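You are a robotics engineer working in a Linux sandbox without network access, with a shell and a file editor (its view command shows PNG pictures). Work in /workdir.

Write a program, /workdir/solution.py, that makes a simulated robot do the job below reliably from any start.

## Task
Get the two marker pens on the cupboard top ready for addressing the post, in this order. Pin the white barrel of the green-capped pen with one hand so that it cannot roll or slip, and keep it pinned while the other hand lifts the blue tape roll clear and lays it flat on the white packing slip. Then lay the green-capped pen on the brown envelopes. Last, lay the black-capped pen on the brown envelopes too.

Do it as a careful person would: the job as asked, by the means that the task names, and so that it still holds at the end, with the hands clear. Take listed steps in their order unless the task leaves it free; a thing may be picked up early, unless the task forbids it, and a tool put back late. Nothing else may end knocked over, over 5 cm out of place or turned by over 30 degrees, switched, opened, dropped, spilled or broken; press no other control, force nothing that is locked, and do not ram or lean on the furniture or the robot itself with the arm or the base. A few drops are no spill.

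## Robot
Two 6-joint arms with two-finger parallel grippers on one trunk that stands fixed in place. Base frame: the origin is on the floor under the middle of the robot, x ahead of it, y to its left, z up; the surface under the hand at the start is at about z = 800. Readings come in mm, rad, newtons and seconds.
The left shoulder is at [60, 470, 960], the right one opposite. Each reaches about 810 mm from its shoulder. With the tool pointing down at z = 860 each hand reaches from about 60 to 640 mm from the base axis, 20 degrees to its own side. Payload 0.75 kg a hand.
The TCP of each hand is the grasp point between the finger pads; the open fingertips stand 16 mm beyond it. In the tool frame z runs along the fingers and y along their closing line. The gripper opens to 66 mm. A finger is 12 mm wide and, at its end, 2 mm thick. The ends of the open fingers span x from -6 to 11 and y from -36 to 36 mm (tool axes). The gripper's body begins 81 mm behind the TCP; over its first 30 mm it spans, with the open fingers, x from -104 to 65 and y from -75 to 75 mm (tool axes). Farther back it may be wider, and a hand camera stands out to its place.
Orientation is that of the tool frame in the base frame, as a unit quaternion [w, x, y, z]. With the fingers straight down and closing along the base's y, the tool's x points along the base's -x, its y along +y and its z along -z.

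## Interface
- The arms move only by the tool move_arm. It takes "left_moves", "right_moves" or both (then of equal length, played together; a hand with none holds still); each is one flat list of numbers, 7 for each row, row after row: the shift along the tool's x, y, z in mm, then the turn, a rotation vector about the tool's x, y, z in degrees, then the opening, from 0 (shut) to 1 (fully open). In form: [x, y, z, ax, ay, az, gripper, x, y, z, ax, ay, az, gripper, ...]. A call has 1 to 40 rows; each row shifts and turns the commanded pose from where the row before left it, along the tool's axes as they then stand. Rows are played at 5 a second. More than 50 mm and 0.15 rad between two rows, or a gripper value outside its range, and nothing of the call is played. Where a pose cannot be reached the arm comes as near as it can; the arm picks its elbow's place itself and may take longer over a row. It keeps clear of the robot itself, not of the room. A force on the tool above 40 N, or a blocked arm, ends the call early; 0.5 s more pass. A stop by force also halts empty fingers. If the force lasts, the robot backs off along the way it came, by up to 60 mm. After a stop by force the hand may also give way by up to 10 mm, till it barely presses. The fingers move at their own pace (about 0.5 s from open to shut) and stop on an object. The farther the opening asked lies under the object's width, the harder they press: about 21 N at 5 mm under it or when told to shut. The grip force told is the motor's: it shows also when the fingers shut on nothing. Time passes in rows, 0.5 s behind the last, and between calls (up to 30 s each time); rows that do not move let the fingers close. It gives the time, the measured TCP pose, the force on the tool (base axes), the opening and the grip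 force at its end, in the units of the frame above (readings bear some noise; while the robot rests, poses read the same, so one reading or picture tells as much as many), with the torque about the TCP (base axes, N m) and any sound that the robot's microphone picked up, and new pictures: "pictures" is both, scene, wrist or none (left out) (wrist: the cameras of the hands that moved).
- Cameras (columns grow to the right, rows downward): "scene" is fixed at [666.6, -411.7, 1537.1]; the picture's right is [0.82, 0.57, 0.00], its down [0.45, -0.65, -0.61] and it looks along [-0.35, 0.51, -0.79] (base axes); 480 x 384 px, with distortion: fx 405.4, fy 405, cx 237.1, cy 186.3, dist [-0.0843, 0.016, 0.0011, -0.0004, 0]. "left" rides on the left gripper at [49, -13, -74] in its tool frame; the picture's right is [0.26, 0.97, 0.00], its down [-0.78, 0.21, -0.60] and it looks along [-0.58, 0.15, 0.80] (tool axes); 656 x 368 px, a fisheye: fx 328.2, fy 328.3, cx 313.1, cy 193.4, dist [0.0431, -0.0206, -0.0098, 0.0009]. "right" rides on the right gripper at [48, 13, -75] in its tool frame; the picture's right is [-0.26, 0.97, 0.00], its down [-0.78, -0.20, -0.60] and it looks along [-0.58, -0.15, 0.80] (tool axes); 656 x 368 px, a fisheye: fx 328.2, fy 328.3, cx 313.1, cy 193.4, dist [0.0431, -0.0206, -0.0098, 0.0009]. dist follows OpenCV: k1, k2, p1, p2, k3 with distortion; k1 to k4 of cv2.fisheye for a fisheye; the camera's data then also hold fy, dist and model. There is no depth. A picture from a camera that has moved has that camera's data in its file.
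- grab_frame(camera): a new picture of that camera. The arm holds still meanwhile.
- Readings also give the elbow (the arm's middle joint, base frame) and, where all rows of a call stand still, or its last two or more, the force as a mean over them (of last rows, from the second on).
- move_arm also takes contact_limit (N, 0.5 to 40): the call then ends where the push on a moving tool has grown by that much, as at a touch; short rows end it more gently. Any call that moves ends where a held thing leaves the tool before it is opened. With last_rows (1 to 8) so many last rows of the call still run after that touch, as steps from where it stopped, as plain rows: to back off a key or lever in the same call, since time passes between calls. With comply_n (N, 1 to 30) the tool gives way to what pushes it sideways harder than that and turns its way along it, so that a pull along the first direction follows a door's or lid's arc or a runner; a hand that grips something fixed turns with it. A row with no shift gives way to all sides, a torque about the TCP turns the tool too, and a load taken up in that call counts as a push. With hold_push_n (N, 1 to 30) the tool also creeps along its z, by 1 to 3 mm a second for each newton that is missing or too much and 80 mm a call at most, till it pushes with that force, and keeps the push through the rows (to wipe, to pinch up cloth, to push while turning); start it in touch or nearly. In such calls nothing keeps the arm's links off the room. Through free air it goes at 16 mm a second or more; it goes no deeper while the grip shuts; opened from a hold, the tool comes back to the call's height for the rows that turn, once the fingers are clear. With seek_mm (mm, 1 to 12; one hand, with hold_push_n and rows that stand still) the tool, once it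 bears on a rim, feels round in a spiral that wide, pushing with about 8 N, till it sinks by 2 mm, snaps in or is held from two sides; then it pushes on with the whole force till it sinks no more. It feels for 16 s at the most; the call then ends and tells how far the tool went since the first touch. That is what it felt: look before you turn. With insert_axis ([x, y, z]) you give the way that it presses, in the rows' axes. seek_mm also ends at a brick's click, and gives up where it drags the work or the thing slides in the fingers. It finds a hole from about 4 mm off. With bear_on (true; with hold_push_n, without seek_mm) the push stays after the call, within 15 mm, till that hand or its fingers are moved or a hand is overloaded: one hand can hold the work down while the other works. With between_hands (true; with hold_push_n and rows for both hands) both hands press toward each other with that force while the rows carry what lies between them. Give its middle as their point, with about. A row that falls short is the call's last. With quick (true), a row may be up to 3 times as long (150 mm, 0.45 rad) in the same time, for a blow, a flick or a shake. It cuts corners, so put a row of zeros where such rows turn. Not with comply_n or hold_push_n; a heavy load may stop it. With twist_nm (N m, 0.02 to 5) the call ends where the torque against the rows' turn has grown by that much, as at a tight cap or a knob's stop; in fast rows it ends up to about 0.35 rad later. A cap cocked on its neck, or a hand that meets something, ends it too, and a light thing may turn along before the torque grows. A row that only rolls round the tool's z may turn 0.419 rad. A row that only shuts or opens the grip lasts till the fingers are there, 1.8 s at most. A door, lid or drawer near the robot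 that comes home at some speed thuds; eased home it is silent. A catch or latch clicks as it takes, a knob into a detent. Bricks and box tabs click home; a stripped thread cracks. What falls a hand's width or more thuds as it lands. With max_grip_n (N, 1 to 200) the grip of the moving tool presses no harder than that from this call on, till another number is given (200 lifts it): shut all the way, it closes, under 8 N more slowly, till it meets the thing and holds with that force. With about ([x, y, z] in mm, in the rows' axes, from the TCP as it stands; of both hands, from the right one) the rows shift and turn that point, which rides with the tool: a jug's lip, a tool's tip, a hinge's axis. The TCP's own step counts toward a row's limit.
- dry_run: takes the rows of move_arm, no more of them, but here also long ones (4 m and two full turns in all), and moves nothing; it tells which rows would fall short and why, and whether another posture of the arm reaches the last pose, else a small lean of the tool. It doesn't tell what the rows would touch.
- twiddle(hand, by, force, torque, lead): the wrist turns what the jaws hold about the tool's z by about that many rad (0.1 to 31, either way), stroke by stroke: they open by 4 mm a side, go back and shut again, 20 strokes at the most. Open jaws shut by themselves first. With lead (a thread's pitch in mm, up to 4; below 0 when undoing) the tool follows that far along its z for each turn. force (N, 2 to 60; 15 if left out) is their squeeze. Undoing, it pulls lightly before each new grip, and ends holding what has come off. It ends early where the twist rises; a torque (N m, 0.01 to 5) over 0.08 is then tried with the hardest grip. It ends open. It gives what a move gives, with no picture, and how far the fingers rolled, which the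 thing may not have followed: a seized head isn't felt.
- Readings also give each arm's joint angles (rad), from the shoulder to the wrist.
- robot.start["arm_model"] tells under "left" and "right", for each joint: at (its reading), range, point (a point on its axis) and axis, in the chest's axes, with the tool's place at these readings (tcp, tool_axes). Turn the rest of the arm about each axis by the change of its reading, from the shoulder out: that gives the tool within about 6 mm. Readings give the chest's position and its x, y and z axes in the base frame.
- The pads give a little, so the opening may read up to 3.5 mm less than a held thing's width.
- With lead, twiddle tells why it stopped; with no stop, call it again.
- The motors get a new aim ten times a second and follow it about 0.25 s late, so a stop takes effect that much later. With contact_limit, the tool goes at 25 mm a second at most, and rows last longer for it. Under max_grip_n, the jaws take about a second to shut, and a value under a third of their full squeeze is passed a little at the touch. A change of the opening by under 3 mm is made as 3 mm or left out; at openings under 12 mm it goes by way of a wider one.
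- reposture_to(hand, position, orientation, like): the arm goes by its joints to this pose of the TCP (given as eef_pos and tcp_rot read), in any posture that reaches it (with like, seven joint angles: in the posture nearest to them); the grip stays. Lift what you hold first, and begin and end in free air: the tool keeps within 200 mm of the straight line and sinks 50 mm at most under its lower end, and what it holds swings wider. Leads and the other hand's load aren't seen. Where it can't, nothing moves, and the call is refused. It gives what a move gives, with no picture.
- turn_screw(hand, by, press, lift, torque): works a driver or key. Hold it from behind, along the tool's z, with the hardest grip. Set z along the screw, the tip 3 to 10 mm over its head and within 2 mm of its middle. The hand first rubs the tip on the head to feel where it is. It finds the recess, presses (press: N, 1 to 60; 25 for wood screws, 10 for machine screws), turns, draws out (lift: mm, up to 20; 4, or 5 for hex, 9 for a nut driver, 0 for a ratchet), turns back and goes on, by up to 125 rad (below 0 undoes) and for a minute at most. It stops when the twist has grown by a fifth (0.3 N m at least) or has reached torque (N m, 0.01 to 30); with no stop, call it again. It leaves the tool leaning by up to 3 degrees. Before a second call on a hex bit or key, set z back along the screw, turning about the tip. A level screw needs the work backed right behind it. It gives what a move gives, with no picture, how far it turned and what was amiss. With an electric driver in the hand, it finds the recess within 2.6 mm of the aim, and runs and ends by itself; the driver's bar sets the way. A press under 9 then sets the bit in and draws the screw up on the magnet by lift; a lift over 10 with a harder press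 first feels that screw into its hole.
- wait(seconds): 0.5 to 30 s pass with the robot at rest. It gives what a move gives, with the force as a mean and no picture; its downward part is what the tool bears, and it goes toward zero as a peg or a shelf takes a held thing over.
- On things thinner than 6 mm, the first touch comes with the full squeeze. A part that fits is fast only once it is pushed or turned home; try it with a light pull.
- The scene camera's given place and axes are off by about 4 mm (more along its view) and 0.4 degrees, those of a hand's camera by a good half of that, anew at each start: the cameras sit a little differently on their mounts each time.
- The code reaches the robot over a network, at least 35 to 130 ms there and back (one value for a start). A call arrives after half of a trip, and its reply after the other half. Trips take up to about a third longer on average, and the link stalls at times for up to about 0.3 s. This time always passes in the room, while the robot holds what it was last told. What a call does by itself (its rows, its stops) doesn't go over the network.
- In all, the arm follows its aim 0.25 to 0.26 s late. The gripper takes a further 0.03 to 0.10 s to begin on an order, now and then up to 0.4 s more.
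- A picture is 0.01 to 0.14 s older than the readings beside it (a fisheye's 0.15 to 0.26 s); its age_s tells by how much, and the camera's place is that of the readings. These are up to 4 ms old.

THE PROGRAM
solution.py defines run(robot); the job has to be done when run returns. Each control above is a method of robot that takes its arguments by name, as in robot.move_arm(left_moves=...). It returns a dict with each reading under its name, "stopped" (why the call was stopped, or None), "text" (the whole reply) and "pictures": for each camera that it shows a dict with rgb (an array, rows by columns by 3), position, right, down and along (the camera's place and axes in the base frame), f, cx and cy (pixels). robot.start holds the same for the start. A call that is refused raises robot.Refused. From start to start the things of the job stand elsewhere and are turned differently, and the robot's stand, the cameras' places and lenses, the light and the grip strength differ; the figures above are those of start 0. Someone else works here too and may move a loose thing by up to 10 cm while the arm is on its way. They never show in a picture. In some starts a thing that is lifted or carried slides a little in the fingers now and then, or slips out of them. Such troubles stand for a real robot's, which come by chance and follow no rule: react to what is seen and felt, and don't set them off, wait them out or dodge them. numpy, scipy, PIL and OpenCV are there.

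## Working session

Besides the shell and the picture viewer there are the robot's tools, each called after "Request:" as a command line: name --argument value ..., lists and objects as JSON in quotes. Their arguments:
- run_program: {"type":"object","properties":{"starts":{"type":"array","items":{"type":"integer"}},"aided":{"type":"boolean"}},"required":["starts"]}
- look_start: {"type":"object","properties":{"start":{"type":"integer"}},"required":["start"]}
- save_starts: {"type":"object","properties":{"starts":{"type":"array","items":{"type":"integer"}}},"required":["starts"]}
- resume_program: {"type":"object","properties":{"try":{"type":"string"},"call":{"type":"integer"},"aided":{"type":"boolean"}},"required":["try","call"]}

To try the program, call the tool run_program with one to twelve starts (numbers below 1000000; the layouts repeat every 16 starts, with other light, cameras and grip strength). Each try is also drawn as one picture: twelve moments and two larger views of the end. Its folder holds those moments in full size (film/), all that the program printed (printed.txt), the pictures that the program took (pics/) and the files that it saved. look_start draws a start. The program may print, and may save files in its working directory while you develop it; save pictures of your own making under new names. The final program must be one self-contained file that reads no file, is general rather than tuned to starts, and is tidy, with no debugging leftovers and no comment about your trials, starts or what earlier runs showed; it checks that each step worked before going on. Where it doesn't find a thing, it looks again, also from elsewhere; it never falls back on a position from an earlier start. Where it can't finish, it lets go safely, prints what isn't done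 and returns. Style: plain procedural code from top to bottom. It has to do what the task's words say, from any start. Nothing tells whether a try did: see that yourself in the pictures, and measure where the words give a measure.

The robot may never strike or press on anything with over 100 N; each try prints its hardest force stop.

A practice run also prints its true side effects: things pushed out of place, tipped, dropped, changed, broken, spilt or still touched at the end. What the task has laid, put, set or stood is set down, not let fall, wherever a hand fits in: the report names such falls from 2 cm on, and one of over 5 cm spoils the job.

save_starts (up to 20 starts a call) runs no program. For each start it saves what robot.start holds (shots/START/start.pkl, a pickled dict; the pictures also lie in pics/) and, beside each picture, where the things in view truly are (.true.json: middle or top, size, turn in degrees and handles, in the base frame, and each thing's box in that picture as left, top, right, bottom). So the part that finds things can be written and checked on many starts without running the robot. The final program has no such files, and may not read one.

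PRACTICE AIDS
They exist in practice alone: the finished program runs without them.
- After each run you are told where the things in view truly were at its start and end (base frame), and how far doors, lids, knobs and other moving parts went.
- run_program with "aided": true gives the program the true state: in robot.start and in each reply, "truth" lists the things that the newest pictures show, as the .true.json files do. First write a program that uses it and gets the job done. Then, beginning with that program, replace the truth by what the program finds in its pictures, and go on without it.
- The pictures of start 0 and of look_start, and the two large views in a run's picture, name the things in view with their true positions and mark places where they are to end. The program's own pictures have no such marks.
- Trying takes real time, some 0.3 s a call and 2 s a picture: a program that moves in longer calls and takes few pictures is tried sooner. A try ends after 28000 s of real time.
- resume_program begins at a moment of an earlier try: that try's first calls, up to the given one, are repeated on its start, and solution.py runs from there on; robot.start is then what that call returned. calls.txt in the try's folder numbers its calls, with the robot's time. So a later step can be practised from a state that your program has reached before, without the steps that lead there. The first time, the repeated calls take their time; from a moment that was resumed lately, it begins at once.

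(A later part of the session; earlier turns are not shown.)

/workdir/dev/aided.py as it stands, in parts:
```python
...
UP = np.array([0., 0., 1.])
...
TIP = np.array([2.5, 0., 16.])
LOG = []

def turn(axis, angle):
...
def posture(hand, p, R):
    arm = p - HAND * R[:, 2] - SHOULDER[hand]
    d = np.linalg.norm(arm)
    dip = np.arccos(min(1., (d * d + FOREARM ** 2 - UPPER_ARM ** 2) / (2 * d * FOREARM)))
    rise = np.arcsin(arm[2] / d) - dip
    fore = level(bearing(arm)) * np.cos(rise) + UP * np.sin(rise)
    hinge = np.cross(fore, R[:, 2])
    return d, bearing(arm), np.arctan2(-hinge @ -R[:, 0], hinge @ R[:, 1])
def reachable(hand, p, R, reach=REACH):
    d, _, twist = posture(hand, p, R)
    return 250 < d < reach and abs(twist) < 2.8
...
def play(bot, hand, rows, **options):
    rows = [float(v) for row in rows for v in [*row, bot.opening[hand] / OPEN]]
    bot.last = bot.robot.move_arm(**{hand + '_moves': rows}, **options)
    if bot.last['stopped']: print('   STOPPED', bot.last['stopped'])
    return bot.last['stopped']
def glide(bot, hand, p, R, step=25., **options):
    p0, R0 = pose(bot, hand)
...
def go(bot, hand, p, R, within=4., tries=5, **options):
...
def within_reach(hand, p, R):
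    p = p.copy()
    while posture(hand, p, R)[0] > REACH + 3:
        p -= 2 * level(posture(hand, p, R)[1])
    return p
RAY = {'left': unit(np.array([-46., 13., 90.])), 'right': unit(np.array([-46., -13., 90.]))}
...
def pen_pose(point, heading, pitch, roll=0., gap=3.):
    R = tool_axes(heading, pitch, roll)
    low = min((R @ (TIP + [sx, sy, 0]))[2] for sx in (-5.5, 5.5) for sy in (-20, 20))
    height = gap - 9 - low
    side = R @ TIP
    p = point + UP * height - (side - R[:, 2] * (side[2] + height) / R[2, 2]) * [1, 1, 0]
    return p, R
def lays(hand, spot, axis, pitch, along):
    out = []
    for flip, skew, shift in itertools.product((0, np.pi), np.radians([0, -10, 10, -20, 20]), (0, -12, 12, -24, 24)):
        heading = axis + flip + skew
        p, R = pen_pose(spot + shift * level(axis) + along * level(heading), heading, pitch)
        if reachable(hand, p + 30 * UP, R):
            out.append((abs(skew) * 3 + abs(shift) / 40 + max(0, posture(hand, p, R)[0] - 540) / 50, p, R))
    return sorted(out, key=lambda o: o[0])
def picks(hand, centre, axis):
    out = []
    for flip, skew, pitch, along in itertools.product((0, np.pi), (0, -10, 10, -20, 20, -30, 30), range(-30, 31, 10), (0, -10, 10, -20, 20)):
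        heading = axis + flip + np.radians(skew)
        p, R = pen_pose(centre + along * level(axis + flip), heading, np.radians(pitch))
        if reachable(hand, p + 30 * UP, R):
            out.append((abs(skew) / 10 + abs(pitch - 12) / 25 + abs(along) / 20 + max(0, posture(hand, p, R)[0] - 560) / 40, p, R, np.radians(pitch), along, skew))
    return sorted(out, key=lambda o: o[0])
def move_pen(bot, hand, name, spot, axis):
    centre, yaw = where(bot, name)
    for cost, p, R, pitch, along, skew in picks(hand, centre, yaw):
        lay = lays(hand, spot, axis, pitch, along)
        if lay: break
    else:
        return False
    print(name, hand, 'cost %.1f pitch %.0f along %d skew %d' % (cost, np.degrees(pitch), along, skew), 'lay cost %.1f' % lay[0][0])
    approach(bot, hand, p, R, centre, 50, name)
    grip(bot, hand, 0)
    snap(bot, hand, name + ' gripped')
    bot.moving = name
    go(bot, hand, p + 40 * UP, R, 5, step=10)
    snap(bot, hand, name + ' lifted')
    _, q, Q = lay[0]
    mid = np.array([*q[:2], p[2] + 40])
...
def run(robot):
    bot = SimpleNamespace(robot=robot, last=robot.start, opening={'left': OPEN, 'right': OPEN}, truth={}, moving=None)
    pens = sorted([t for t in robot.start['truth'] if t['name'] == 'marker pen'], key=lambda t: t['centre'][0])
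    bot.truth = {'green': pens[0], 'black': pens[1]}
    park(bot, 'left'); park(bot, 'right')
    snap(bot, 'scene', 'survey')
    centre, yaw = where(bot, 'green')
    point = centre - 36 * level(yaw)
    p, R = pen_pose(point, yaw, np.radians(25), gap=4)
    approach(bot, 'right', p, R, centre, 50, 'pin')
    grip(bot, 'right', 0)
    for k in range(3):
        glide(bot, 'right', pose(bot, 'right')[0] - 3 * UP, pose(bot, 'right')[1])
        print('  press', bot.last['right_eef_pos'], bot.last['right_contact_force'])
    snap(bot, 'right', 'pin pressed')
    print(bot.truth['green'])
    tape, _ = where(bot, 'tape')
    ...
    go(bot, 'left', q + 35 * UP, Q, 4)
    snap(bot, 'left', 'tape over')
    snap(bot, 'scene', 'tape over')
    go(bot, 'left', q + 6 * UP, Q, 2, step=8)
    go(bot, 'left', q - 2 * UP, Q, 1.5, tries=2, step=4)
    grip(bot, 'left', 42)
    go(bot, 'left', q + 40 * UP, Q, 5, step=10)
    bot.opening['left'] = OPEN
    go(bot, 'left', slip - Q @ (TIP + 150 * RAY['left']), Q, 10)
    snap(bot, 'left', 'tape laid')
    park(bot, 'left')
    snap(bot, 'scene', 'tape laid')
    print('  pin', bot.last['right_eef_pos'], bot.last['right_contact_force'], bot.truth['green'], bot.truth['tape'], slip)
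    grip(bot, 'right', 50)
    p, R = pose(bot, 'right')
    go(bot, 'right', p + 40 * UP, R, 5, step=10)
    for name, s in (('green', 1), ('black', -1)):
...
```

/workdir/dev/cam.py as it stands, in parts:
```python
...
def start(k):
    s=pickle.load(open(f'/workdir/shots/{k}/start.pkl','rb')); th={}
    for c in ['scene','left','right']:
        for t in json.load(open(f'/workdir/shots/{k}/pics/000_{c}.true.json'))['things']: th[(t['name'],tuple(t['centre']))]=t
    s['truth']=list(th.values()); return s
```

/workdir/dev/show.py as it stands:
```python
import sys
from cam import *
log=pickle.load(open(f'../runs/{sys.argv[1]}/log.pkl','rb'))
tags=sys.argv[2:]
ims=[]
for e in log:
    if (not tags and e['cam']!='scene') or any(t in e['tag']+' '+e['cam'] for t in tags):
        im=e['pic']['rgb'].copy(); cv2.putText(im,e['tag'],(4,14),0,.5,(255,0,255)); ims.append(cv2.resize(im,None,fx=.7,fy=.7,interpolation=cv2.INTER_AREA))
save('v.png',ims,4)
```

View /workdir/dev/v.png

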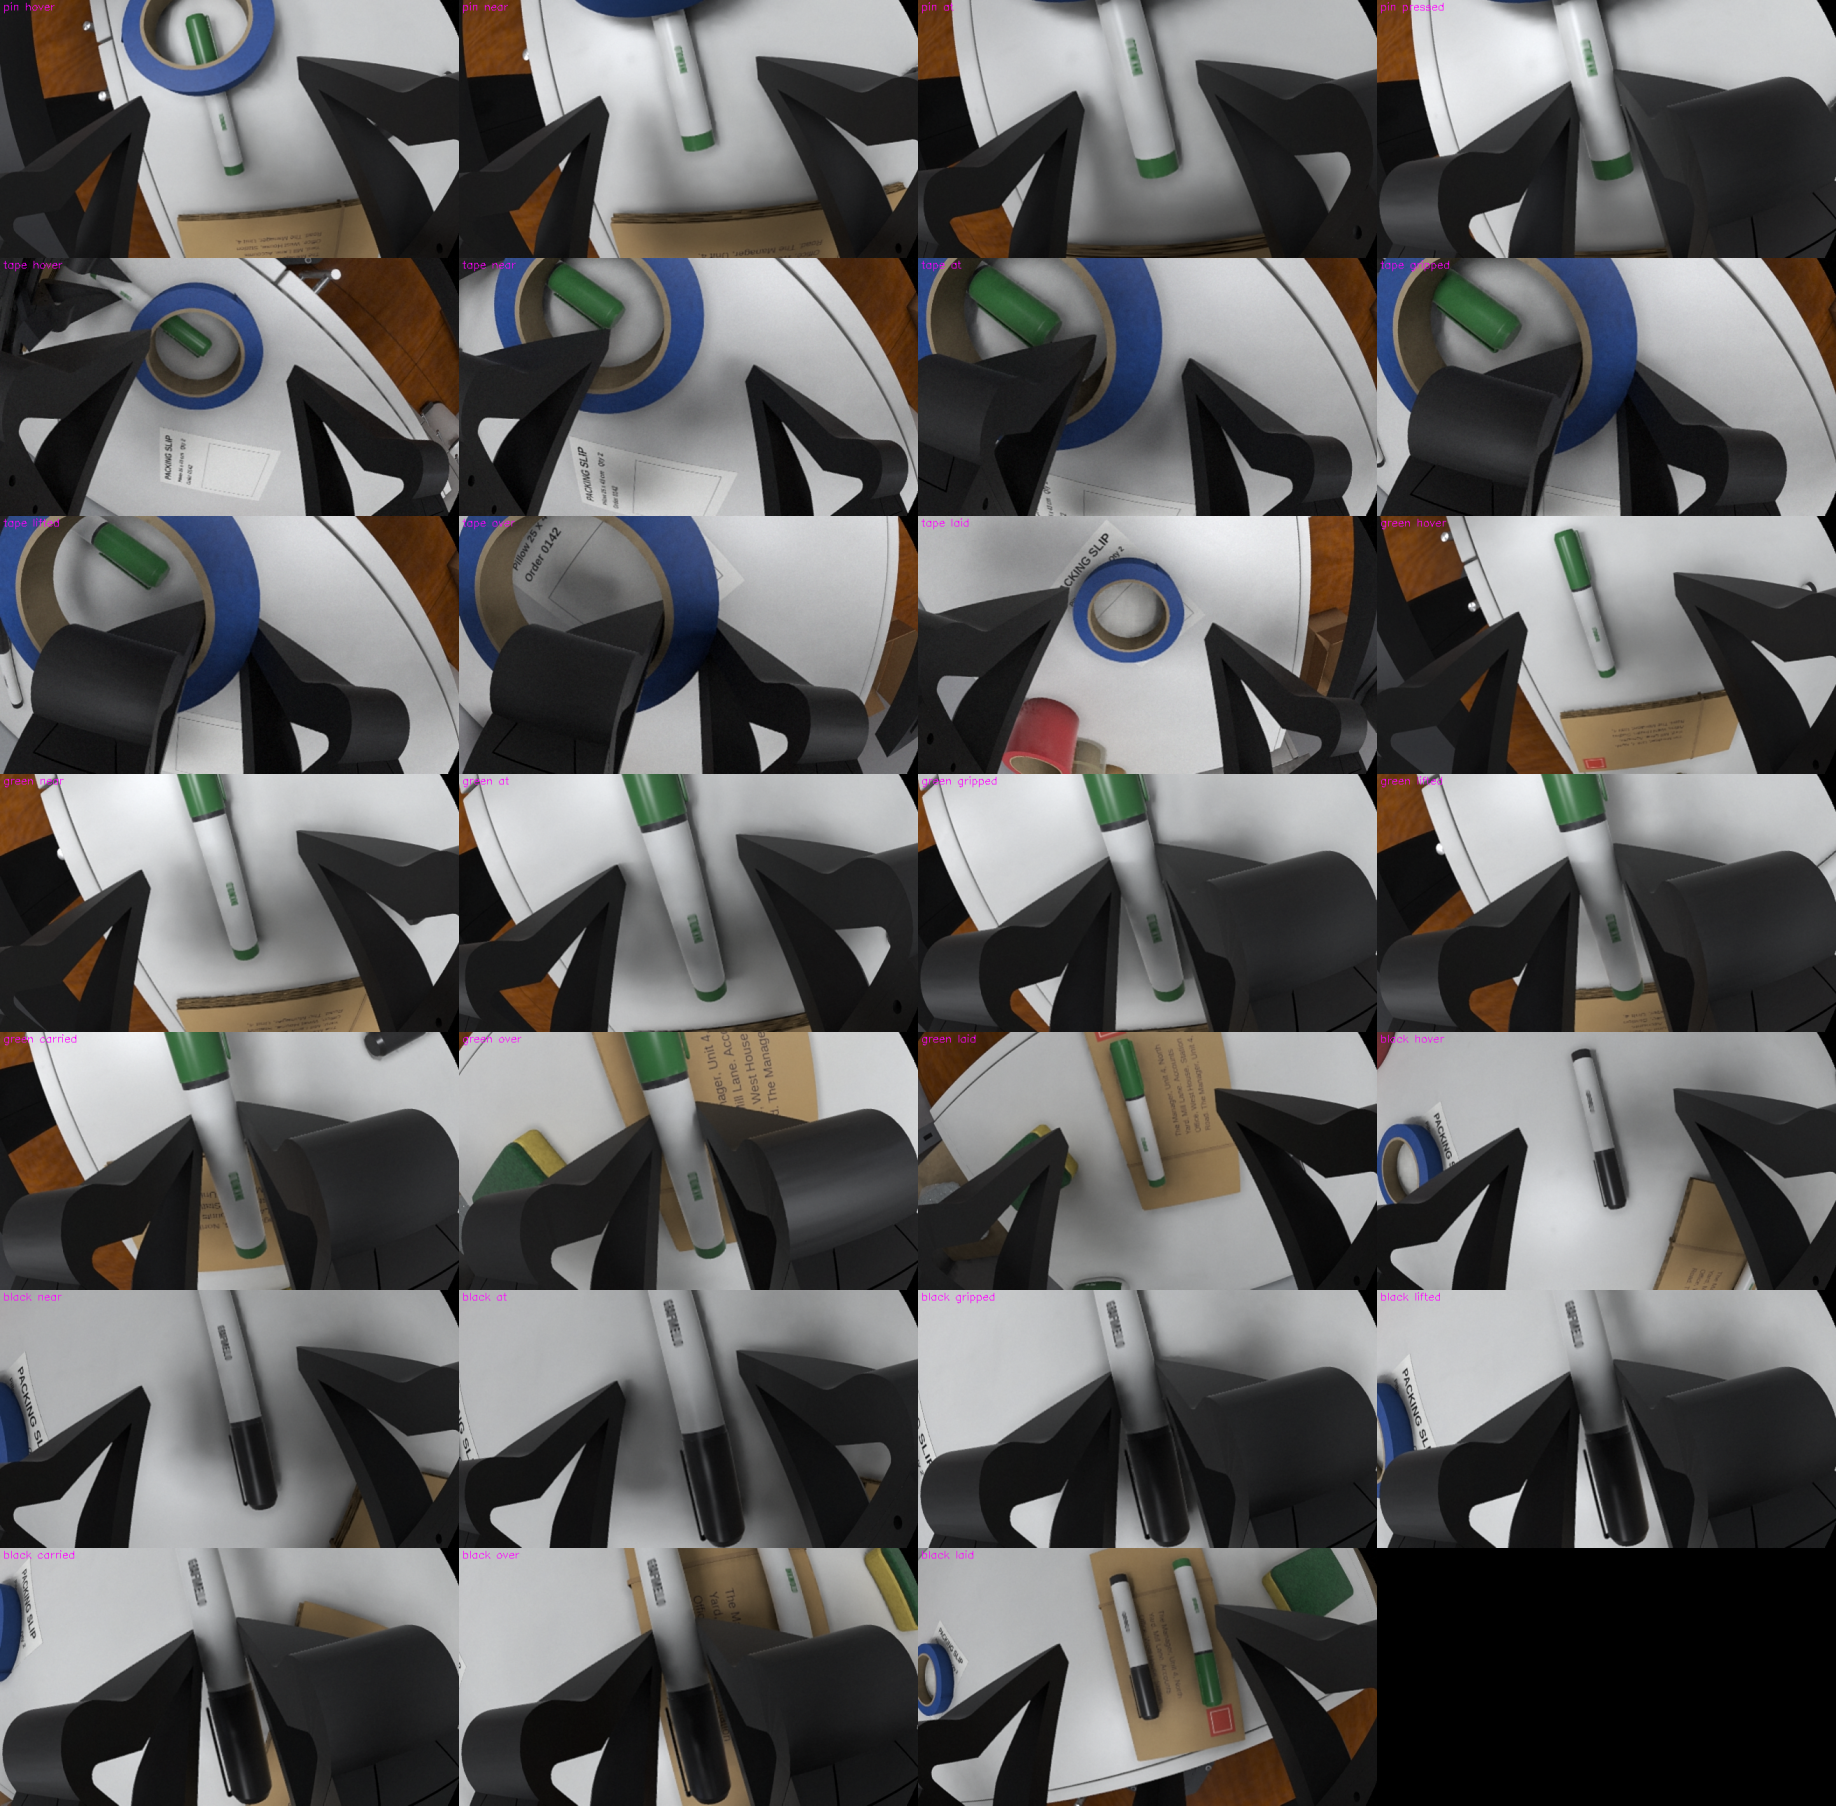

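View /workdir/runs/003_start5/film.png

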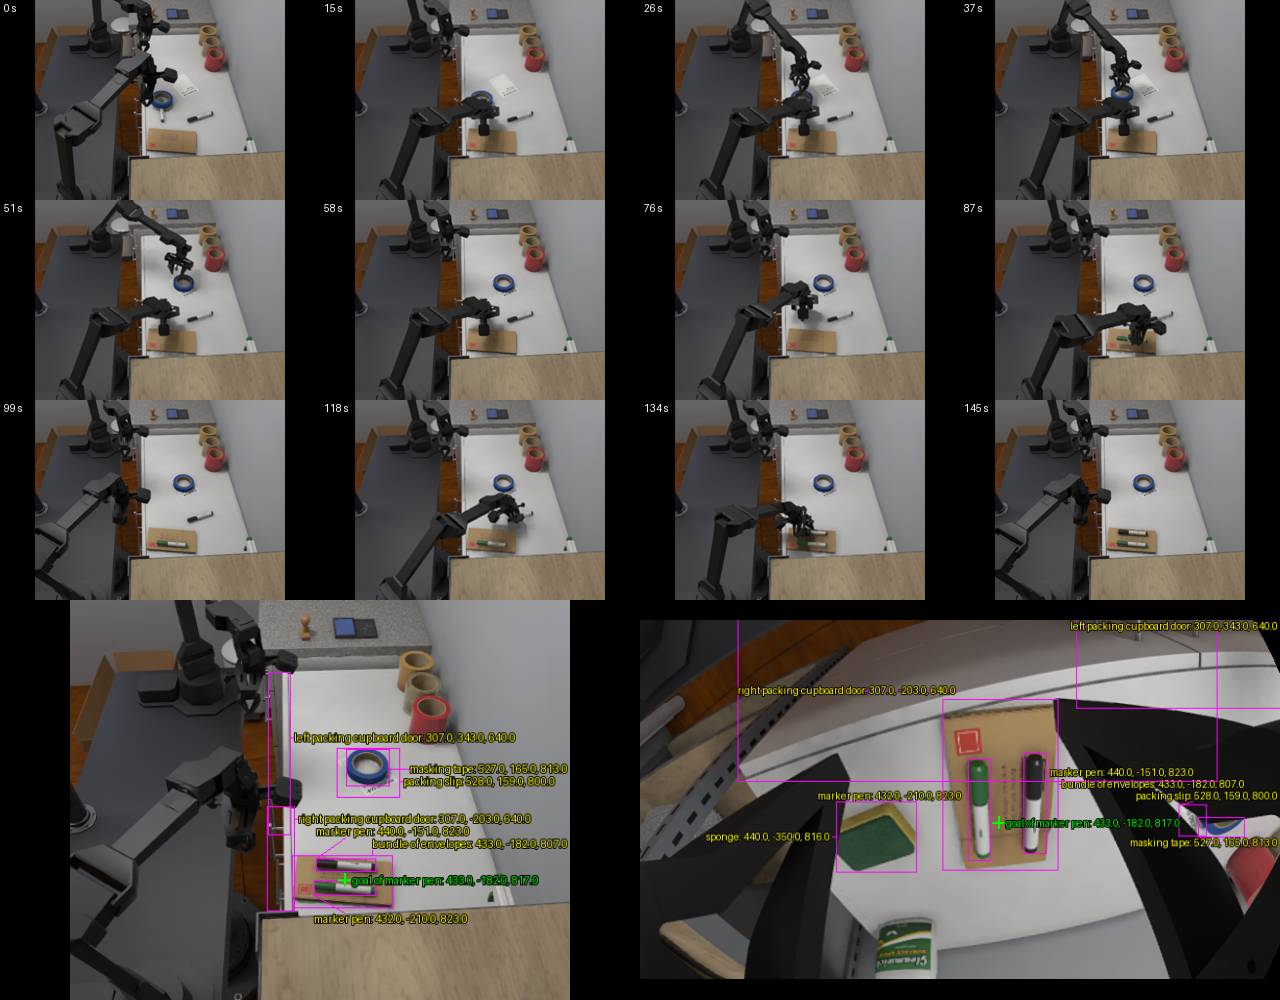

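```bash
cd /workdir
python3 - <<'E'
s=open('dev/aided.py').read()
s=s.replace("""    bot.last = bot.robot.move_arm(**{hand + '_moves': rows}, **options)
""","""    bot.last = bot.robot.move_arm(**{hand + '_moves': rows}, **options)
    CALLS.append((hand, rows, {k: v for k, v in bot.last.items() if k not in ('pictures', 'truth', 'text')}))
    pickle.dump(({k: v for k, v in bot.robot.start.items() if k != 'pictures'}, CALLS), open('calls.pkl', 'wb'))
""").replace("LOG = []","LOG = []\nCALLS = []")
s=s.replace("go(bot, 'left', slip - Q @ (TIP + 150 * RAY['left']), Q, 10)","go(bot, 'left', within_reach('left', slip - Q @ (TIP + 150 * RAY['left']), Q), Q, 10)")
s=s.replace("""    for flip, skew, pitch, along in itertools.product((0, np.pi), (0, -10, 10, -20, 20, -30, 30), range(-30, 31, 10), (0, -10, 10, -20, 20)):""",
"""    for flip, skew, pitch, along, roll in itertools.product((0, np.pi), (0, -10, 10, -20, 20, -30, 30), (-20, -10, 0, 10, 20, 30, 37), (0, -10, 10, -20, 20), (0, -6, 6, -12, 12)):""")
s=s.replace("heading, np.radians(pitch))\n        if reach","heading, np.radians(pitch), np.radians(roll), 2.)\n        if reach")
s=s.replace("out.append((abs(skew) / 10 + abs(pitch - 12) / 25","out.append((abs(roll) / 5 + max(0, pitch - 30) / 12 + abs(skew) / 10 + abs(pitch - 12) / 25")
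s=s.replace("np.radians(pitch), along, skew))","np.radians(pitch), along, (skew, roll)))").replace("skew %d'","skew %s'")
s=s.replace("    bot.truth = {","    LOG.clear(); CALLS.clear()\n    bot.truth = {")
s=s.replace("p, R = pen_pose(point, yaw, np.radians(25), gap=4)","p, R = next(o for o in (pen_pose(point, yaw, np.radians(a), gap=4) for a in (15, 20, 25, 30, 35)) if reachable('right', o[0] + 30 * UP, o[1], 570))")
s=s.replace("for flip, skew, shift in itertools.product((0, np.pi), np.radians([0, -10, 10, -20, 20])","for flip, skew, shift in itertools.product((0, np.pi), np.radians([0, -10, 10, -20, 20] + ([-40, 40] if hand == 'left' else []))")
open('dev/aided.py','w').write(s)
E
cp dev/aided.py solution.py; cd dev; python3 - <<'E'
import aided as A, numpy as np
from cam import start
for k in range(16):
    s=start(k); pens=sorted([t for t in s['truth'] if t['name']=='marker pen'],key=lambda t:t['centre'][0])
    t=pens[1]; out=[]
    for h in('right','left'):
        P=A.picks(h,np.array(t['centre']),np.radians(t['yaw']))
        out.append((h,)+((float(round(P[0][0],1)),round(np.degrees(P[0][3])),P[0][4],P[0][5],round(A.posture(h,P[0][1],P[0][2])[0])) if P else ()))
    print(k,t['centre'],t['yaw'],out)
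E
```

```text
0 [619.0, -43.0, 809.0] 101.0 [('right', 6.5, 37, 0, (-30, -6), 588), ('left',)]
1 [602.0, 55.0, 809.0] -91.0 [('right',), ('left', 4.1, 37, 0, (20, 0), 580)]
2 [604.0, 99.0, 809.0] -98.0 [('right',), ('left', 3.4, 30, 0, (20, 0), 586)]
3 [573.0, 52.0, 809.0] -7.0 [('right', 8.6, 37, -20, (30, 12), 585), ('left', 1.1, 30, 0, (0, 0), 574)]
4 [591.0, 105.0, 809.0] -150.0 [('right',), ('left', 2.4, 30, 0, (-10, 0), 589)]
5 [584.0, -59.0, 809.0] -162.0 [('right', 0.9, 30, 0, (0, 0), 567), ('left',)]
6 [544.0, -44.0, 809.0] -116.0 [('right', 0.7, 30, 0, (0, 0), 548), ('left', 7.6, 37, 0, (30, 12), 584)]
7 [549.0, 60.0, 809.0] -111.0 [('right', 3.2, 37, -20, (0, 0), 585), ('left', 3.2, 30, 0, (20, 0), 577)]
8 [600.0, -5.0, 809.0] 149.0 [('right', 8.7, 37, -20, (30, 12), 590), ('left', 2.9, 37, -20, (0, 0), 573)]
9 [707.0, -172.0, 809.0] -21.0 [('right', 5.2, 37, -20, (20, 0), 586), ('left',)]
10 [679.0, -133.0, 809.0] 51.0 [('right', 2.3, 37, 0, (0, 0), 588), ('left',)]
11 [534.0, 60.0, 809.0] -63.0 [('right', 7.7, 37, 0, (-30, -12), 588), ('left', 0.3, 20, 0, (0, 0), 560)]
12 [601.0, 124.0, 809.0] -159.0 [('right',), ('left', 1.4, 30, 0, (0, 0), 586)]
13 [517.0, 103.0, 809.0] 76.0 [('right', 5.2, 37, -10, (0, -12), 590), ('left', 0.3, 20, 0, (0, 0), 561)]
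14 [570.0, -10.0, 809.0] -24.0 [('right', 5.3, 37, 0, (30, 0), 588), ('left', 2.1, 37, 0, (0, 0), 580)]
15 [601.0, 84.0, 809.0] 15.0 [('right',), ('left', 2.4, 30, 0, (-10, 0), 588)]
```

Request:
run_program --starts '[0,1,9,12]' --aided true

```text
start 0: the program ran to its end; ended at 155 s after 139 calls; force stops 0; side effects: envelope bundle was pushed out of place; picture: runs/004_start0/film.png
truly, at the start (base frame, mm): marker pen middle [400.0, 39.0, 809.0], turned 90.0 degrees; masking tape middle [401.0, 98.0, 822.0], turned -89.0 degrees; packing slip middle [554.0, 229.0, 800.0], turned 1.0 degrees; bundle of envelopes middle [429.0, -128.0, 807.0], turned -7.0 degrees; marker pen middle [619.0, -43.0, 809.0], turned 101.0 degrees; sponge middle [440.0, -300.0, 816.0]; right packing cupboard door middle [307.0, -153.0, 640.0], turned to 0.0 degrees (shut 0.0, open 108.0); packing tape roll middle [720.0, 356.0, 872.0], turned -90.0 degrees; packing tape roll middle [720.0, 356.0, 824.0], turned -90.0 degrees; spray bottle trigger middle [680.0, -303.0, 1025.0], turned to -0.0 degrees (shut 0.0, open 20.0); left packing cupboard door middle [307.0, 393.0, 640.0], turned to 0.0 degrees (shut 0.0, open 108.0); spray bottle middle [680.0, -340.0, 935.0], turned -90.0 degrees; packing tape roll middle [720.0, 468.0, 872.0], turned -90.0 degrees
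truly, at the end (base frame, mm): marker pen middle [409.0, -196.0, 823.0], turned -27.0 degrees; masking tape middle [554.0, 233.0, 813.0], turned -42.0 degrees; packing slip middle [554.0, 229.0, 800.0], turned 1.0 degrees; bundle of envelopes middle [421.0, -183.0, 807.0], turned -25.0 degrees; marker pen middle [424.0, -102.0, 808.0], turned -16.0 degrees; sponge middle [435.0, -312.0, 816.0]; right packing cupboard door middle [307.0, -153.0, 640.0], turned to 0.0 degrees (shut 0.0, open 108.0); left packing cupboard door middle [307.0, 393.0, 640.0], turned to 0.0 degrees (shut 0.0, open 108.0)
truly, parts that move: right packing cupboard door turns from 0 (shut) to 108 (open) degrees: 0 at the start, 0 to 0 on the way, 0 at the end; spray bottle trigger turns from 0 (shut) to 20 (open) degrees: -0 at the start, -0 to -0 on the way, -0 at the end; left packing cupboard door turns from 0 (shut) to 108 (open) degrees: 0 at the start, 0 to 0 on the way, 0 at the end
 [10.9, 14.1, -3.8]
  go right [ 420. -150.  839.] d 444 tw -1.92 (-1.92) [[3.0, 1.2, 16.5], [0.1, -0.7, 0.6]] F [0.3, -0.8, 6.0]
  go right [ 420. -150.  831.] d 443 tw -1.91 (-1.91) [[-0.4, -0.9, -0.5]] F [-4.7, -7.0, 5.7]
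  grip right 36 35.7 0.0 F [-2.94, -3.8, -0.6] [419.4, -151.2, 830.7]
  go right [ 420. -150.  868.] d 450 tw -1.96 (-1.96) [[-3.2, -2.6, -21.0], [-0.8, 1.6, 0.9]] F [2.1, 2.7, -7.0]
  go right [ 430. -165.  945.] d 468 tw -2.09 (-2.09) [[-0.3, -1.5, -2.6]] F [-0.9, -2.1, -8.7]
  go right [ 230. -200. 1020.] d 412 tw 1.01 (1.01) [[3.0, 1.8, 7.9]] F [8.4, 11.0, 3.7]
green at {'name': 'marker pen', 'centre': [422.0, -146.0, 823.0], 'size': [135.0, 20.0, 18.0], 'yaw': -9.0, 'tilt': 0, 'foot_top_z': [814.0, 832.0]} aim [ 426. -151.  823.]
black right cost 6.5 pitch 37 along 0 skew (-30, -6) lay cost 0.0
  go right [611. -70. 914.] d 586 tw 2.26 (2.26) [[-5.2, -3.1, 3.1], [0.2, 0.2, -0.2]] F [-27.8, -15.5, -2.6]
  go right [615. -53. 851.] d 590 tw 2.24 (2.25) [[-0.3, -1.7, -0.1]] F [-26.2, -16.3, 1.7]
  go right [615. -53. 825.] d 588 tw 2.21 (2.21) [[2.7, 1.4, 1.6], [1.6, 1.3, -3.7], [0.9, 0.5, -4.8], [-0.6, -0.2, -4.5], [-1.4, -0.8, -4.4]] F [27.3, 15.9, -3.9]
  go right [615. -53. 819.] d 588 tw 2.20 (2.20) [[-1.4, -0.8, 1.7], [-1.3, -0.3, 2.3], [0.5, 0.4, 4.5], [0.4, 1.8, 5.9], [0.7, 1.0, 2.8]] F [-9.5, -6.2, 4.7]
  grip right 0 15.6 21.5 F [-17.58, -10.32, 3.58] [615.5, -51.4, 820.0]
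  go right [615. -53. 859.] d 590 tw 2.25 (2.26) [[-5.5, -3.7, -32.2], [1.0, -0.7, 1.5]] F [10.3, 5.2, -5.7]
  go right [518. -79. 859.] d 496 tw 2.06 (2.07) [[3.5, 0.5, 7.3]] F [17.8, 11.6, -4.8]
  go right [ 421. -105.  859.] d 454 tw -1.49 (-1.49) [[1.2, 1.9, 12.2], [-1.7, 0.5, 5.6], [-1.5, -1.8, -1.8]] F [-6.5, -10.4, 3.0]
  go right [ 421. -105.  838.] d 452 tw -1.44 (-1.45) [[0.4, -0.3, 1.2]] F [-6.2, -6.8, 3.4]
  go right [ 421. -105.  830.] d 451 tw -1.42 (-1.41) [[2.2, 2.3, 0.7], [1.0, 0.3, -2.0]] F [3.8, 6.4, 0.9]
  grip right 36 35.7 0.0 F [2.09, 4.45, 0.37] [422.6, -104.9, 827.6]
  go right [ 421. -105.  867.] d 455 tw -1.51 (-1.53) [[-3.9, -6.8, -18.8], [0.1, 1.7, -0.1]] F [-0.7, -2.8, -8.8]
  go right [ 399. -116.  942.] d 451 tw -1.63 (-1.62) [[2.3, 2.8, 5.9]] F [10.2, 13.6, -2.9]
  go right [ 230. -200. 1020.] d 412 tw 1.01 (1.01) [[-2.4, 0.7, 5.0]] F [5.0, 8.6, 0.3]
black at {'name': 'marker pen', 'centre': [424.0, -102.0, 808.0], 'size': [135.0, 20.0, 18.0], 'yaw': -16.0, 'tilt': 54, 'foot_top_z': [794.0, 822.0]} aim [ 431. -106.  823.]

start 1: the program ran to its end; ended at 149 s after 140 calls; force stops 0; side effects: envelope bundle was pushed out of place; sponge was pushed out of place; picture: runs/004_start1/film.png
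truly, at the start (base frame, mm): marker pen middle [450.0, 89.0, 809.0], turned 90.0 degrees; masking tape middle [451.0, 148.0, 822.0], turned -89.0 degrees; packing slip middle [557.0, 381.0, 800.0], turned 127.0 degrees; bundle of envelopes middle [510.0, -100.0, 807.0], turned 0.0 degrees; marker pen middle [602.0, 55.0, 809.0], turned -91.0 degrees; sponge middle [490.0, -250.0, 816.0]; right packing cupboard door middle [357.0, -103.0, 640.0], turned to 0.0 degrees (shut 0.0, open 108.0); packing tape roll middle [770.0, 406.0, 872.0], turned -90.0 degrees; packing tape roll middle [770.0, 406.0, 824.0], turned -90.0 degrees; spray bottle trigger middle [730.0, -253.0, 1025.0], turned to -0.0 degrees (shut 0.0, open 20.0); left packing cupboard door middle [357.0, 443.0, 640.0], turned to 0.0 degrees (shut 0.0, open 108.0); packing tape roll middle [770.0, 518.0, 872.0], turned -90.0 degrees
truly, at the end (base frame, mm): marker pen middle [503.0, -109.0, 810.0], turned 0.0 degrees; masking tape middle [560.0, 385.0, 813.0], turned -26.0 degrees; packing slip middle [557.0, 382.0, 800.0], turned 127.0 degrees; bundle of envelopes middle [549.0, -189.0, 807.0], turned 26.0 degrees; marker pen middle [719.0, 39.0, 810.0], turned -65.0 degrees; sponge middle [542.0, -311.0, 816.0]; right packing cupboard door middle [357.0, -103.0, 640.0], turned to 0.0 degrees (shut 0.0, open 108.0)
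truly, parts that move: right packing cupboard door turns from 0 (shut) to 108 (open) degrees: 0 at the start, 0 to 0 on the way, 0 at the end; spray bottle trigger turns from 0 (shut) to 20 (open) degrees: -0 at the start, -0 to -0 on the way, -0 at the end; left packing cupboard door turns from 0 (shut) to 108 (open) degrees: 0 at the start, 0 to 0 on the way, 0 at the end
, -3.0]
  go right [ 492. -123.  838.] d 483 tw -1.95 (-1.95) [[1.2, 1.4, 12.9], [0.8, 0.1, 0.9]] F [1.9, 2.8, 5.5]
  go right [ 492. -123.  830.] d 482 tw -1.94 (-1.94) [[-1.0, -1.6, -2.4], [-0.6, -1.2, -2.4]] F [-5.0, -5.5, 2.9]
  grip right 36 35.6 0.0 F [-5.18, -5.46, 3.15] [491.2, -124.0, 828.1]
  go right [ 492. -123.  867.] d 487 tw -2.01 (-2.01) [[-3.3, -3.3, -21.8], [-0.2, -0.2, -0.6]] F [1.0, -0.5, -8.5]
  go right [ 494. -137.  945.] d 497 tw -2.15 (-2.15) [[-1.0, 1.9, 0.9]] F [-0.2, -0.2, -8.0]
  go right [ 230. -200. 1020.] d 412 tw 1.01 (1.01) [[2.6, 1.0, 6.7]] F [7.4, 10.3, 1.7]
green at {'name': 'marker pen', 'centre': [503.0, -109.0, 810.0], 'size': [135.0, 20.0, 18.0], 'yaw': 0.0, 'tilt': 54, 'foot_top_z': [796.0, 824.0]} aim [ 510. -123.  823.]
black left cost 4.1 pitch 37 along 0 skew (20, 0) lay cost 0.0
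  go left [604.  85. 913.] d 584 tw -2.24 (2.24) [[-3.9, -2.1, 2.0]] F [-20.7, 10.2, -0.7]
  go left [599.  63. 849.] d 581 tw -2.21 (2.20) [[3.8, 3.5, 2.0], [0.7, -2.2, -0.6], [-1.5, -0.5, -7.6], [-1.8, -0.6, -7.9], [-2.8, 1.0, -10.2]] F [26.9, -16.2, -5.1]
  go left [599.  63. 823.] d 580 tw -2.17 (2.16) [[3.3, -2.2, 20.3], [1.8, -0.5, 8.1], [0.5, 1.2, 0.1]] F [4.3, -3.1, 5.0]
  go left [599.  63. 817.] d 580 tw -2.16 (2.15) [[-0.9, 0.6, -3.5], [0.1, -0.8, -2.2], [-0.1, -0.7, -2.6], [-0.8, 0.8, -6.2], [-1.3, 0.8, -6.1]] F [26.6, -14.5, -4.2]
  grip left 0 0.0 15.5 F [25.71, -14.04, -4.18] [598.3, 66.0, 809.9]
  go left [599.  63. 857.] d 582 tw -2.22 (2.22) [[-1.4, 1.9, -12.2], [0.1, -0.3, 2.0]] F [24.7, -12.9, -4.6]
  go left [525.  91. 857.] d 504 tw -2.02 (2.02) [[2.6, -0.3, 4.5]] F [17.9, -10.0, -5.0]
  go left [450. 119. 857.] d 457 tw -1.56 (1.55) [[-1.3, -3.6, 2.4], [-1.4, -0.3, 3.5]] F [6.0, -5.7, -5.9]
  go left [450. 119. 824.] d 454 tw -1.48 (1.47) [[2.3, -1.0, 15.3], [1.5, 0.6, 0.2]] F [0.0, 1.3, 4.4]
  go left [450. 119. 816.] d 454 tw -1.46 (1.45) [[1.6, 0.2, 1.6], [0.9, 0.0, -1.2]] F [2.9, -0.3, 3.2]
  grip left 36 36.0 0.0 F [-0.1, 0.14, -0.62] [450.6, 118.6, 814.1]
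  go left [450. 119. 853.] d 456 tw -1.55 (1.55) [[-6.0, 3.6, -22.0], [-2.1, -0.3, -1.1]] F [0.7, 0.4, -7.6]
  go left [464. 139. 928.] d 473 tw -1.69 (1.69) [[-1.1, -2.5, 0.6]] F [-1.1, -0.5, -8.3]
  go left [ 230.  200. 1020.] d 412 tw -1.01 (1.04) [[2.2, -0.6, 4.7]] F [8.5, -10.7, 1.5]
black at {'name': 'marker pen', 'centre': [719.0, 39.0, 810.0], 'size': [135.0, 20.0, 18.0], 'yaw': -65.0, 'tilt': 90, 'foot_top_z': [799.0, 821.0]} aim [450. 109. 809.]

start 9: the program ran to its end; ended at 142 s after 138 calls; force stops 0; side effects: none; picture: runs/004_start9/film.png
truly, at the start (base frame, mm): marker pen middle [450.0, -111.0, 809.0], turned 90.0 degrees; masking tape middle [451.0, -52.0, 822.0], turned -89.0 degrees; packing slip middle [463.0, 152.0, 800.0], turned -20.0 degrees; bundle of envelopes middle [500.0, -291.0, 807.0], turned -169.0 degrees; marker pen middle [707.0, -172.0, 809.0], turned -21.0 degrees; sponge middle [490.0, -450.0, 816.0]; left packing cupboard door middle [357.0, 243.0, 640.0], turned to 0.0 degrees (shut 0.0, open 108.0); right packing cupboard door middle [357.0, -303.0, 640.0], turned to 0.0 degrees (shut 0.0, open 108.0); spray bottle trigger middle [730.0, -453.0, 1025.0], turned to -0.0 degrees (shut 0.0, open 20.0)
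truly, at the end (base frame, mm): marker pen middle [501.0, -304.0, 823.0], turned -171.0 degrees; masking tape middle [461.0, 147.0, 813.0], turned -61.0 degrees; packing slip middle [463.0, 152.0, 800.0], turned -20.0 degrees; bundle of envelopes middle [495.0, -286.0, 807.0], turned -169.0 degrees; marker pen middle [493.0, -260.0, 823.0], turned 11.0 degrees; left packing cupboard door middle [357.0, 243.0, 640.0], turned to 0.0 degrees (shut 0.0, open 108.0); right packing cupboard door middle [357.0, -303.0, 640.0], turned to 0.0 degrees (shut 0.0, open 108.0); sponge middle [490.0, -450.0, 816.0]
truly, parts that move: left packing cupboard door turns from 0 (shut) to 108 (open) degrees: 0 at the start, 0 to 0 on the way, 0 at the end; right packing cupboard door turns from 0 (shut) to 108 (open) degrees: 0 at the start, 0 to 0 on the way, 0 at the end; spray bottle trigger turns from 0 (shut) to 20 (open) degrees: -0 at the start, -0 to -0 on the way, -0 at the end
 [5.7, 1.1, 4.5]
  go right [ 509. -313.  831.] d 514 tw 0.13 (0.13) [[0.7, 0.9, 1.7], [0.3, 0.4, -0.7]] F [15.3, 5.2, 9.6]
  grip right 36 35.5 0.1 F [1.93, 0.32, 0.38] [509.4, -313.1, 830.7]
  go right [ 509. -313.  868.] d 521 tw 0.13 (0.13) [[-6.8, -2.6, -22.6], [-0.5, 0.4, 0.5]] F [2.5, 0.0, -7.4]
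  go right [ 475. -305.  943.] d 514 tw 0.17 (0.17) [[3.6, 1.1, 4.3]] F [17.9, 7.0, 0.1]
  go right [ 230. -200. 1020.] d 412 tw 1.01 (1.03) [[-1.3, 1.4, 3.1]] F [6.5, 10.5, 1.5]
green at {'name': 'marker pen', 'centre': [506.0, -303.0, 823.0], 'size': [135.0, 20.0, 18.0], 'yaw': -171.0, 'tilt': 18, 'foot_top_z': [811.0, 834.0]} aim [ 504. -314.  823.]
black right cost 5.2 pitch 37 along -20 skew (20, 0) lay cost 0.0
  go right [ 679. -184.  913.] d 587 tw -2.47 (-2.48) [[-4.4, 1.3, 4.5], [-0.7, 0.0, -1.3]] F [-23.1, -13.3, 0.0]
  go right [ 679. -165.  849.] d 588 tw -2.39 (-2.39) [[2.4, -4.4, 0.6], [2.0, 1.7, 0.9], [-0.8, 0.9, -5.5], [-2.0, 0.3, -6.5], [-1.4, -0.1, -6.1]] F [21.8, 14.5, -1.9]
  go right [ 679. -165.  823.] d 587 tw -2.36 (-2.36) [[3.5, 2.9, 21.8], [1.0, -0.4, -1.9], [0.8, -1.7, -2.5], [-1.3, -1.3, -3.6], [-0.8, -0.0, -1.1]] F [-21.3, -13.2, 1.3]
  go right [ 679. -165.  817.] d 586 tw -2.35 (-2.36) [[0.2, 1.4, 2.3], [0.2, 1.4, 0.6], [0.0, -1.2, 0.2], [-1.5, -0.2, -0.4], [0.1, 1.1, 2.0]] F [-25.4, -16.2, 2.3]
  grip right 0 15.7 31.1 F [-10.33, -5.91, 3.45] [680.8, -163.6, 819.0]
  go right [ 679. -165.  857.] d 589 tw -2.40 (-2.40) [[-5.0, -3.8, -31.6], [0.5, 0.5, 2.7]] F [29.4, 18.7, -3.6]
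  go right [ 573. -216.  857.] d 472 tw -2.03 (-2.05) [[2.9, -1.0, 7.1]] F [15.0, 9.7, -5.1]
  go right [ 466. -268.  857.] d 343 tw -1.85 (-1.84) [[0.4, 2.8, 3.2], [-1.0, 1.1, 2.2]] F [6.9, 4.2, -6.2]
  go right [ 466. -268.  838.] d 341 tw -1.63 (-1.61) [[3.9, 0.9, 12.8], [0.8, -1.2, -0.3]] F [0.7, -0.3, 4.1]
  go right [ 466. -268.  830.] d 340 tw -1.52 (-1.49) [[1.2, -0.7, 4.6], [2.1, 0.1, 4.3]] F [-4.2, -3.5, 11.6]
  grip right 36 35.7 0.2 F [-2.09, -1.51, 6.69] [465.8, -267.9, 828.6]
  go right [ 466. -268.  867.] d 345 tw -1.95 (-1.95) [[-7.4, -3.0, -21.5], [-1.2, 0.1, -0.6]] F [1.5, -1.3, -6.4]
  go right [ 467. -282.  942.] d 362 tw -2.46 (-2.44) [[-1.7, 0.8, 0.6]] F [0.5, 0.2, -8.5]
  go right [ 230. -200. 1020.] d 412 tw 1.01 (1.02) [[2.1, -0.9, 2.0]] F [-0.5, -2.5, -7.4]
black at {'name': 'marker pen', 'centre': [607.0, -216.0, 854.0], 'size': [135.0, 20.0, 18.0], 'yaw': -1.0, 'tilt': 2, 'foot_top_z': [843.0, 865.0]} aim [ 495. -262.  823.]

start 12: the program ran to its end; ended at 186 s after 172 calls; force stops 0; side effects: none; picture: runs/004_start12/film.png
truly, at the start (base frame, mm): marker pen middle [400.0, 39.0, 809.0], turned 90.0 degrees; masking tape middle [401.0, 98.0, 822.0], turned -89.0 degrees; packing slip middle [415.0, 260.0, 800.0], turned 153.0 degrees; bundle of envelopes middle [557.0, -100.0, 807.0], turned 101.0 degrees; marker pen middle [601.0, 124.0, 809.0], turned -159.0 degrees; sponge middle [440.0, -300.0, 816.0]; packing tape roll middle [720.0, 356.0, 872.0], turned -90.0 degrees; packing tape roll middle [720.0, 356.0, 824.0], turned -90.0 degrees; left packing cupboard door middle [307.0, 393.0, 640.0], turned to 0.0 degrees (shut 0.0, open 108.0); packing tape roll middle [720.0, 468.0, 872.0],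 turned -90.0 degrees; right packing cupboard door middle [307.0, -153.0, 640.0], turned to 0.0 degrees (shut 0.0, open 108.0); packing tape roll middle [720.0, 468.0, 824.0], turned -90.0 degrees
truly, at the end (base frame, mm): marker pen middle [538.0, -103.0, 823.0], turned 97.0 degrees; masking tape middle [414.0, 260.0, 813.0], turned -45.0 degrees; packing slip middle [415.0, 260.0, 800.0], turned 153.0 degrees; bundle of envelopes middle [557.0, -100.0, 807.0], turned 101.0 degrees; marker pen middle [588.0, -121.0, 823.0], turned 77.0 degrees; sponge middle [440.0, -300.0, 816.0]; right packing cupboard door middle [307.0, -153.0, 640.0], turned to 0.0 degrees (shut 0.0, open 108.0); left packing cupboard door middle [307.0, 393.0, 640.0], turned to 0.0 degrees (shut 0.0, open 108.0)
truly, parts that move: left packing cupboard door turns from 0 (shut) to 108 (open) degrees: 0 at the start, 0 to 0 on the way, 0 at the end; right packing cupboard door turns from 0 (shut) to 108 (open) degrees: 0 at the start, 0 to 0 on the way, 0 at the end; spray bottle trigger turns from 0 (shut) to 20 (open) degrees: -0 at the start, -0 to -0 on the way, -0 at the end
) [[-2.5, -2.0, 2.8], [-1.1, 1.1, 1.8]] F [-0.6, -0.2, -6.4]
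  go left [400.  67. 824.] d 457 tw -1.83 (1.83) [[3.5, -3.9, 18.6], [0.9, -0.9, 0.8]] F [-3.4, 1.8, 5.1]
  go left [400.  67. 816.] d 456 tw -1.81 (1.81) [[1.0, -0.9, 3.6], [1.4, -0.3, 1.2]] F [-5.6, 5.0, 8.0]
  grip left 36 35.7 0.1 F [-0.99, 0.32, -0.05] [400.6, 66.5, 817.7]
  go left [400.  67. 853.] d 460 tw -1.90 (1.90) [[-6.3, 8.2, -29.8], [-0.3, 1.1, -0.7]] F [-1.2, 0.6, -8.6]
  go left [414.  75. 931.] d 483 tw -2.02 (2.02) [[-1.1, -2.4, -0.8]] F [-0.5, -0.2, -9.1]
  go left [ 230.  200. 1020.] d 412 tw -1.01 (1.02) [[2.4, -1.2, 7.7]] F [7.9, -12.4, 2.4]
black at {'name': 'marker pen', 'centre': [404.0, 59.0, 809.0], 'size': [135.0, 20.0, 18.0], 'yaw': 90.0, 'tilt': 0, 'foot_top_z': [800.0, 818.0]} aim [400.  59. 809.]
black right cost 0.6 pitch 20 along 0 skew (0, 0) lay cost 2.6
  go right [410.  55. 917.] d 593 tw 2.47 (2.46) [[-1.2, 1.0, 4.7]] F [-17.8, -22.9, -3.9]
  go right [404.  53. 850.] d 575 tw 2.42 (2.42) [[2.2, 0.1, 5.2], [0.6, 0.6, -0.1]] F [2.6, 2.5, 5.7]
  go right [404.  53. 824.] d 572 tw 2.40 (2.39) [[-0.8, -0.3, 0.0]] F [3.0, 3.6, 5.2]
  go right [404.  53. 818.] d 572 tw 2.40 (2.40) [[-1.0, -0.7, -1.2], [-0.2, -0.2, -2.6], [0.0, -0.3, -2.7], [-0.1, -0.2, -1.4], [0.3, 0.3, -1.7]] F [1.5, 2.1, 1.6]
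  grip right 0 15.8 21.4 F [12.62, 15.59, 3.34] [404.8, 53.5, 815.2]
  go right [404.  53. 858.] d 577 tw 2.42 (2.42) [[-3.9, -4.7, -23.4], [-0.8, 0.2, -0.4]] F [0.2, 2.0, -8.2]
  go right [494. -36. 858.] d 574 tw 2.19 (2.19) [[-2.3, 2.8, 4.7]] F [-2.7, -0.9, -7.3]
  go right [ 583. -125.  858.] d 589 tw 2.17 (2.16) [[2.5, 2.7, 23.2], [1.6, -1.3, 0.8]] F [-20.8, -11.3, -0.4]
  go right [ 583. -125.  839.] d 586 tw 2.15 (2.15) [[1.2, -1.3, 3.3], [-1.2, 1.0, -3.8], [-1.0, 1.4, -1.1], [-0.5, 1.0, -2.3], [-1.2, -1.1, -6.5]] F [16.5, 8.5, 0.6]
  go right [ 583. -125.  831.] d 586 tw 2.15 (2.15) [[-0.8, -1.2, -1.7], [0.1, -0.8, -0.3]] F [-15.0, -7.1, -2.9]
  grip right 36 35.7 0.0 F [8.91, 4.89, -0.33] [583.7, -126.1, 829.4]
  go right [ 583. -125.  868.] d 590 tw 2.17 (2.17) [[-2.6, -1.2, -16.3], [0.1, 0.5, 0.5]] F [1.0, -0.1, -8.3]
  go right [ 560. -113.  945.] d 594 tw 2.26 (2.26) [[1.3, -0.9, -0.7]] F [2.0, 0.6, -7.2]
  go right [ 230. -200. 1020.] d 412 tw 1.01 (1.05) [[-1.9, 2.5, 7.8]] F [7.9, 12.1, 0.3]
black at {'name': 'marker pen', 'centre': [588.0, -121.0, 823.0], 'size': [135.0, 20.0, 18.0], 'yaw': 77.0, 'tilt': 0, 'foot_top_z': [814.0, 832.0]} aim [580. -96. 823.]
```

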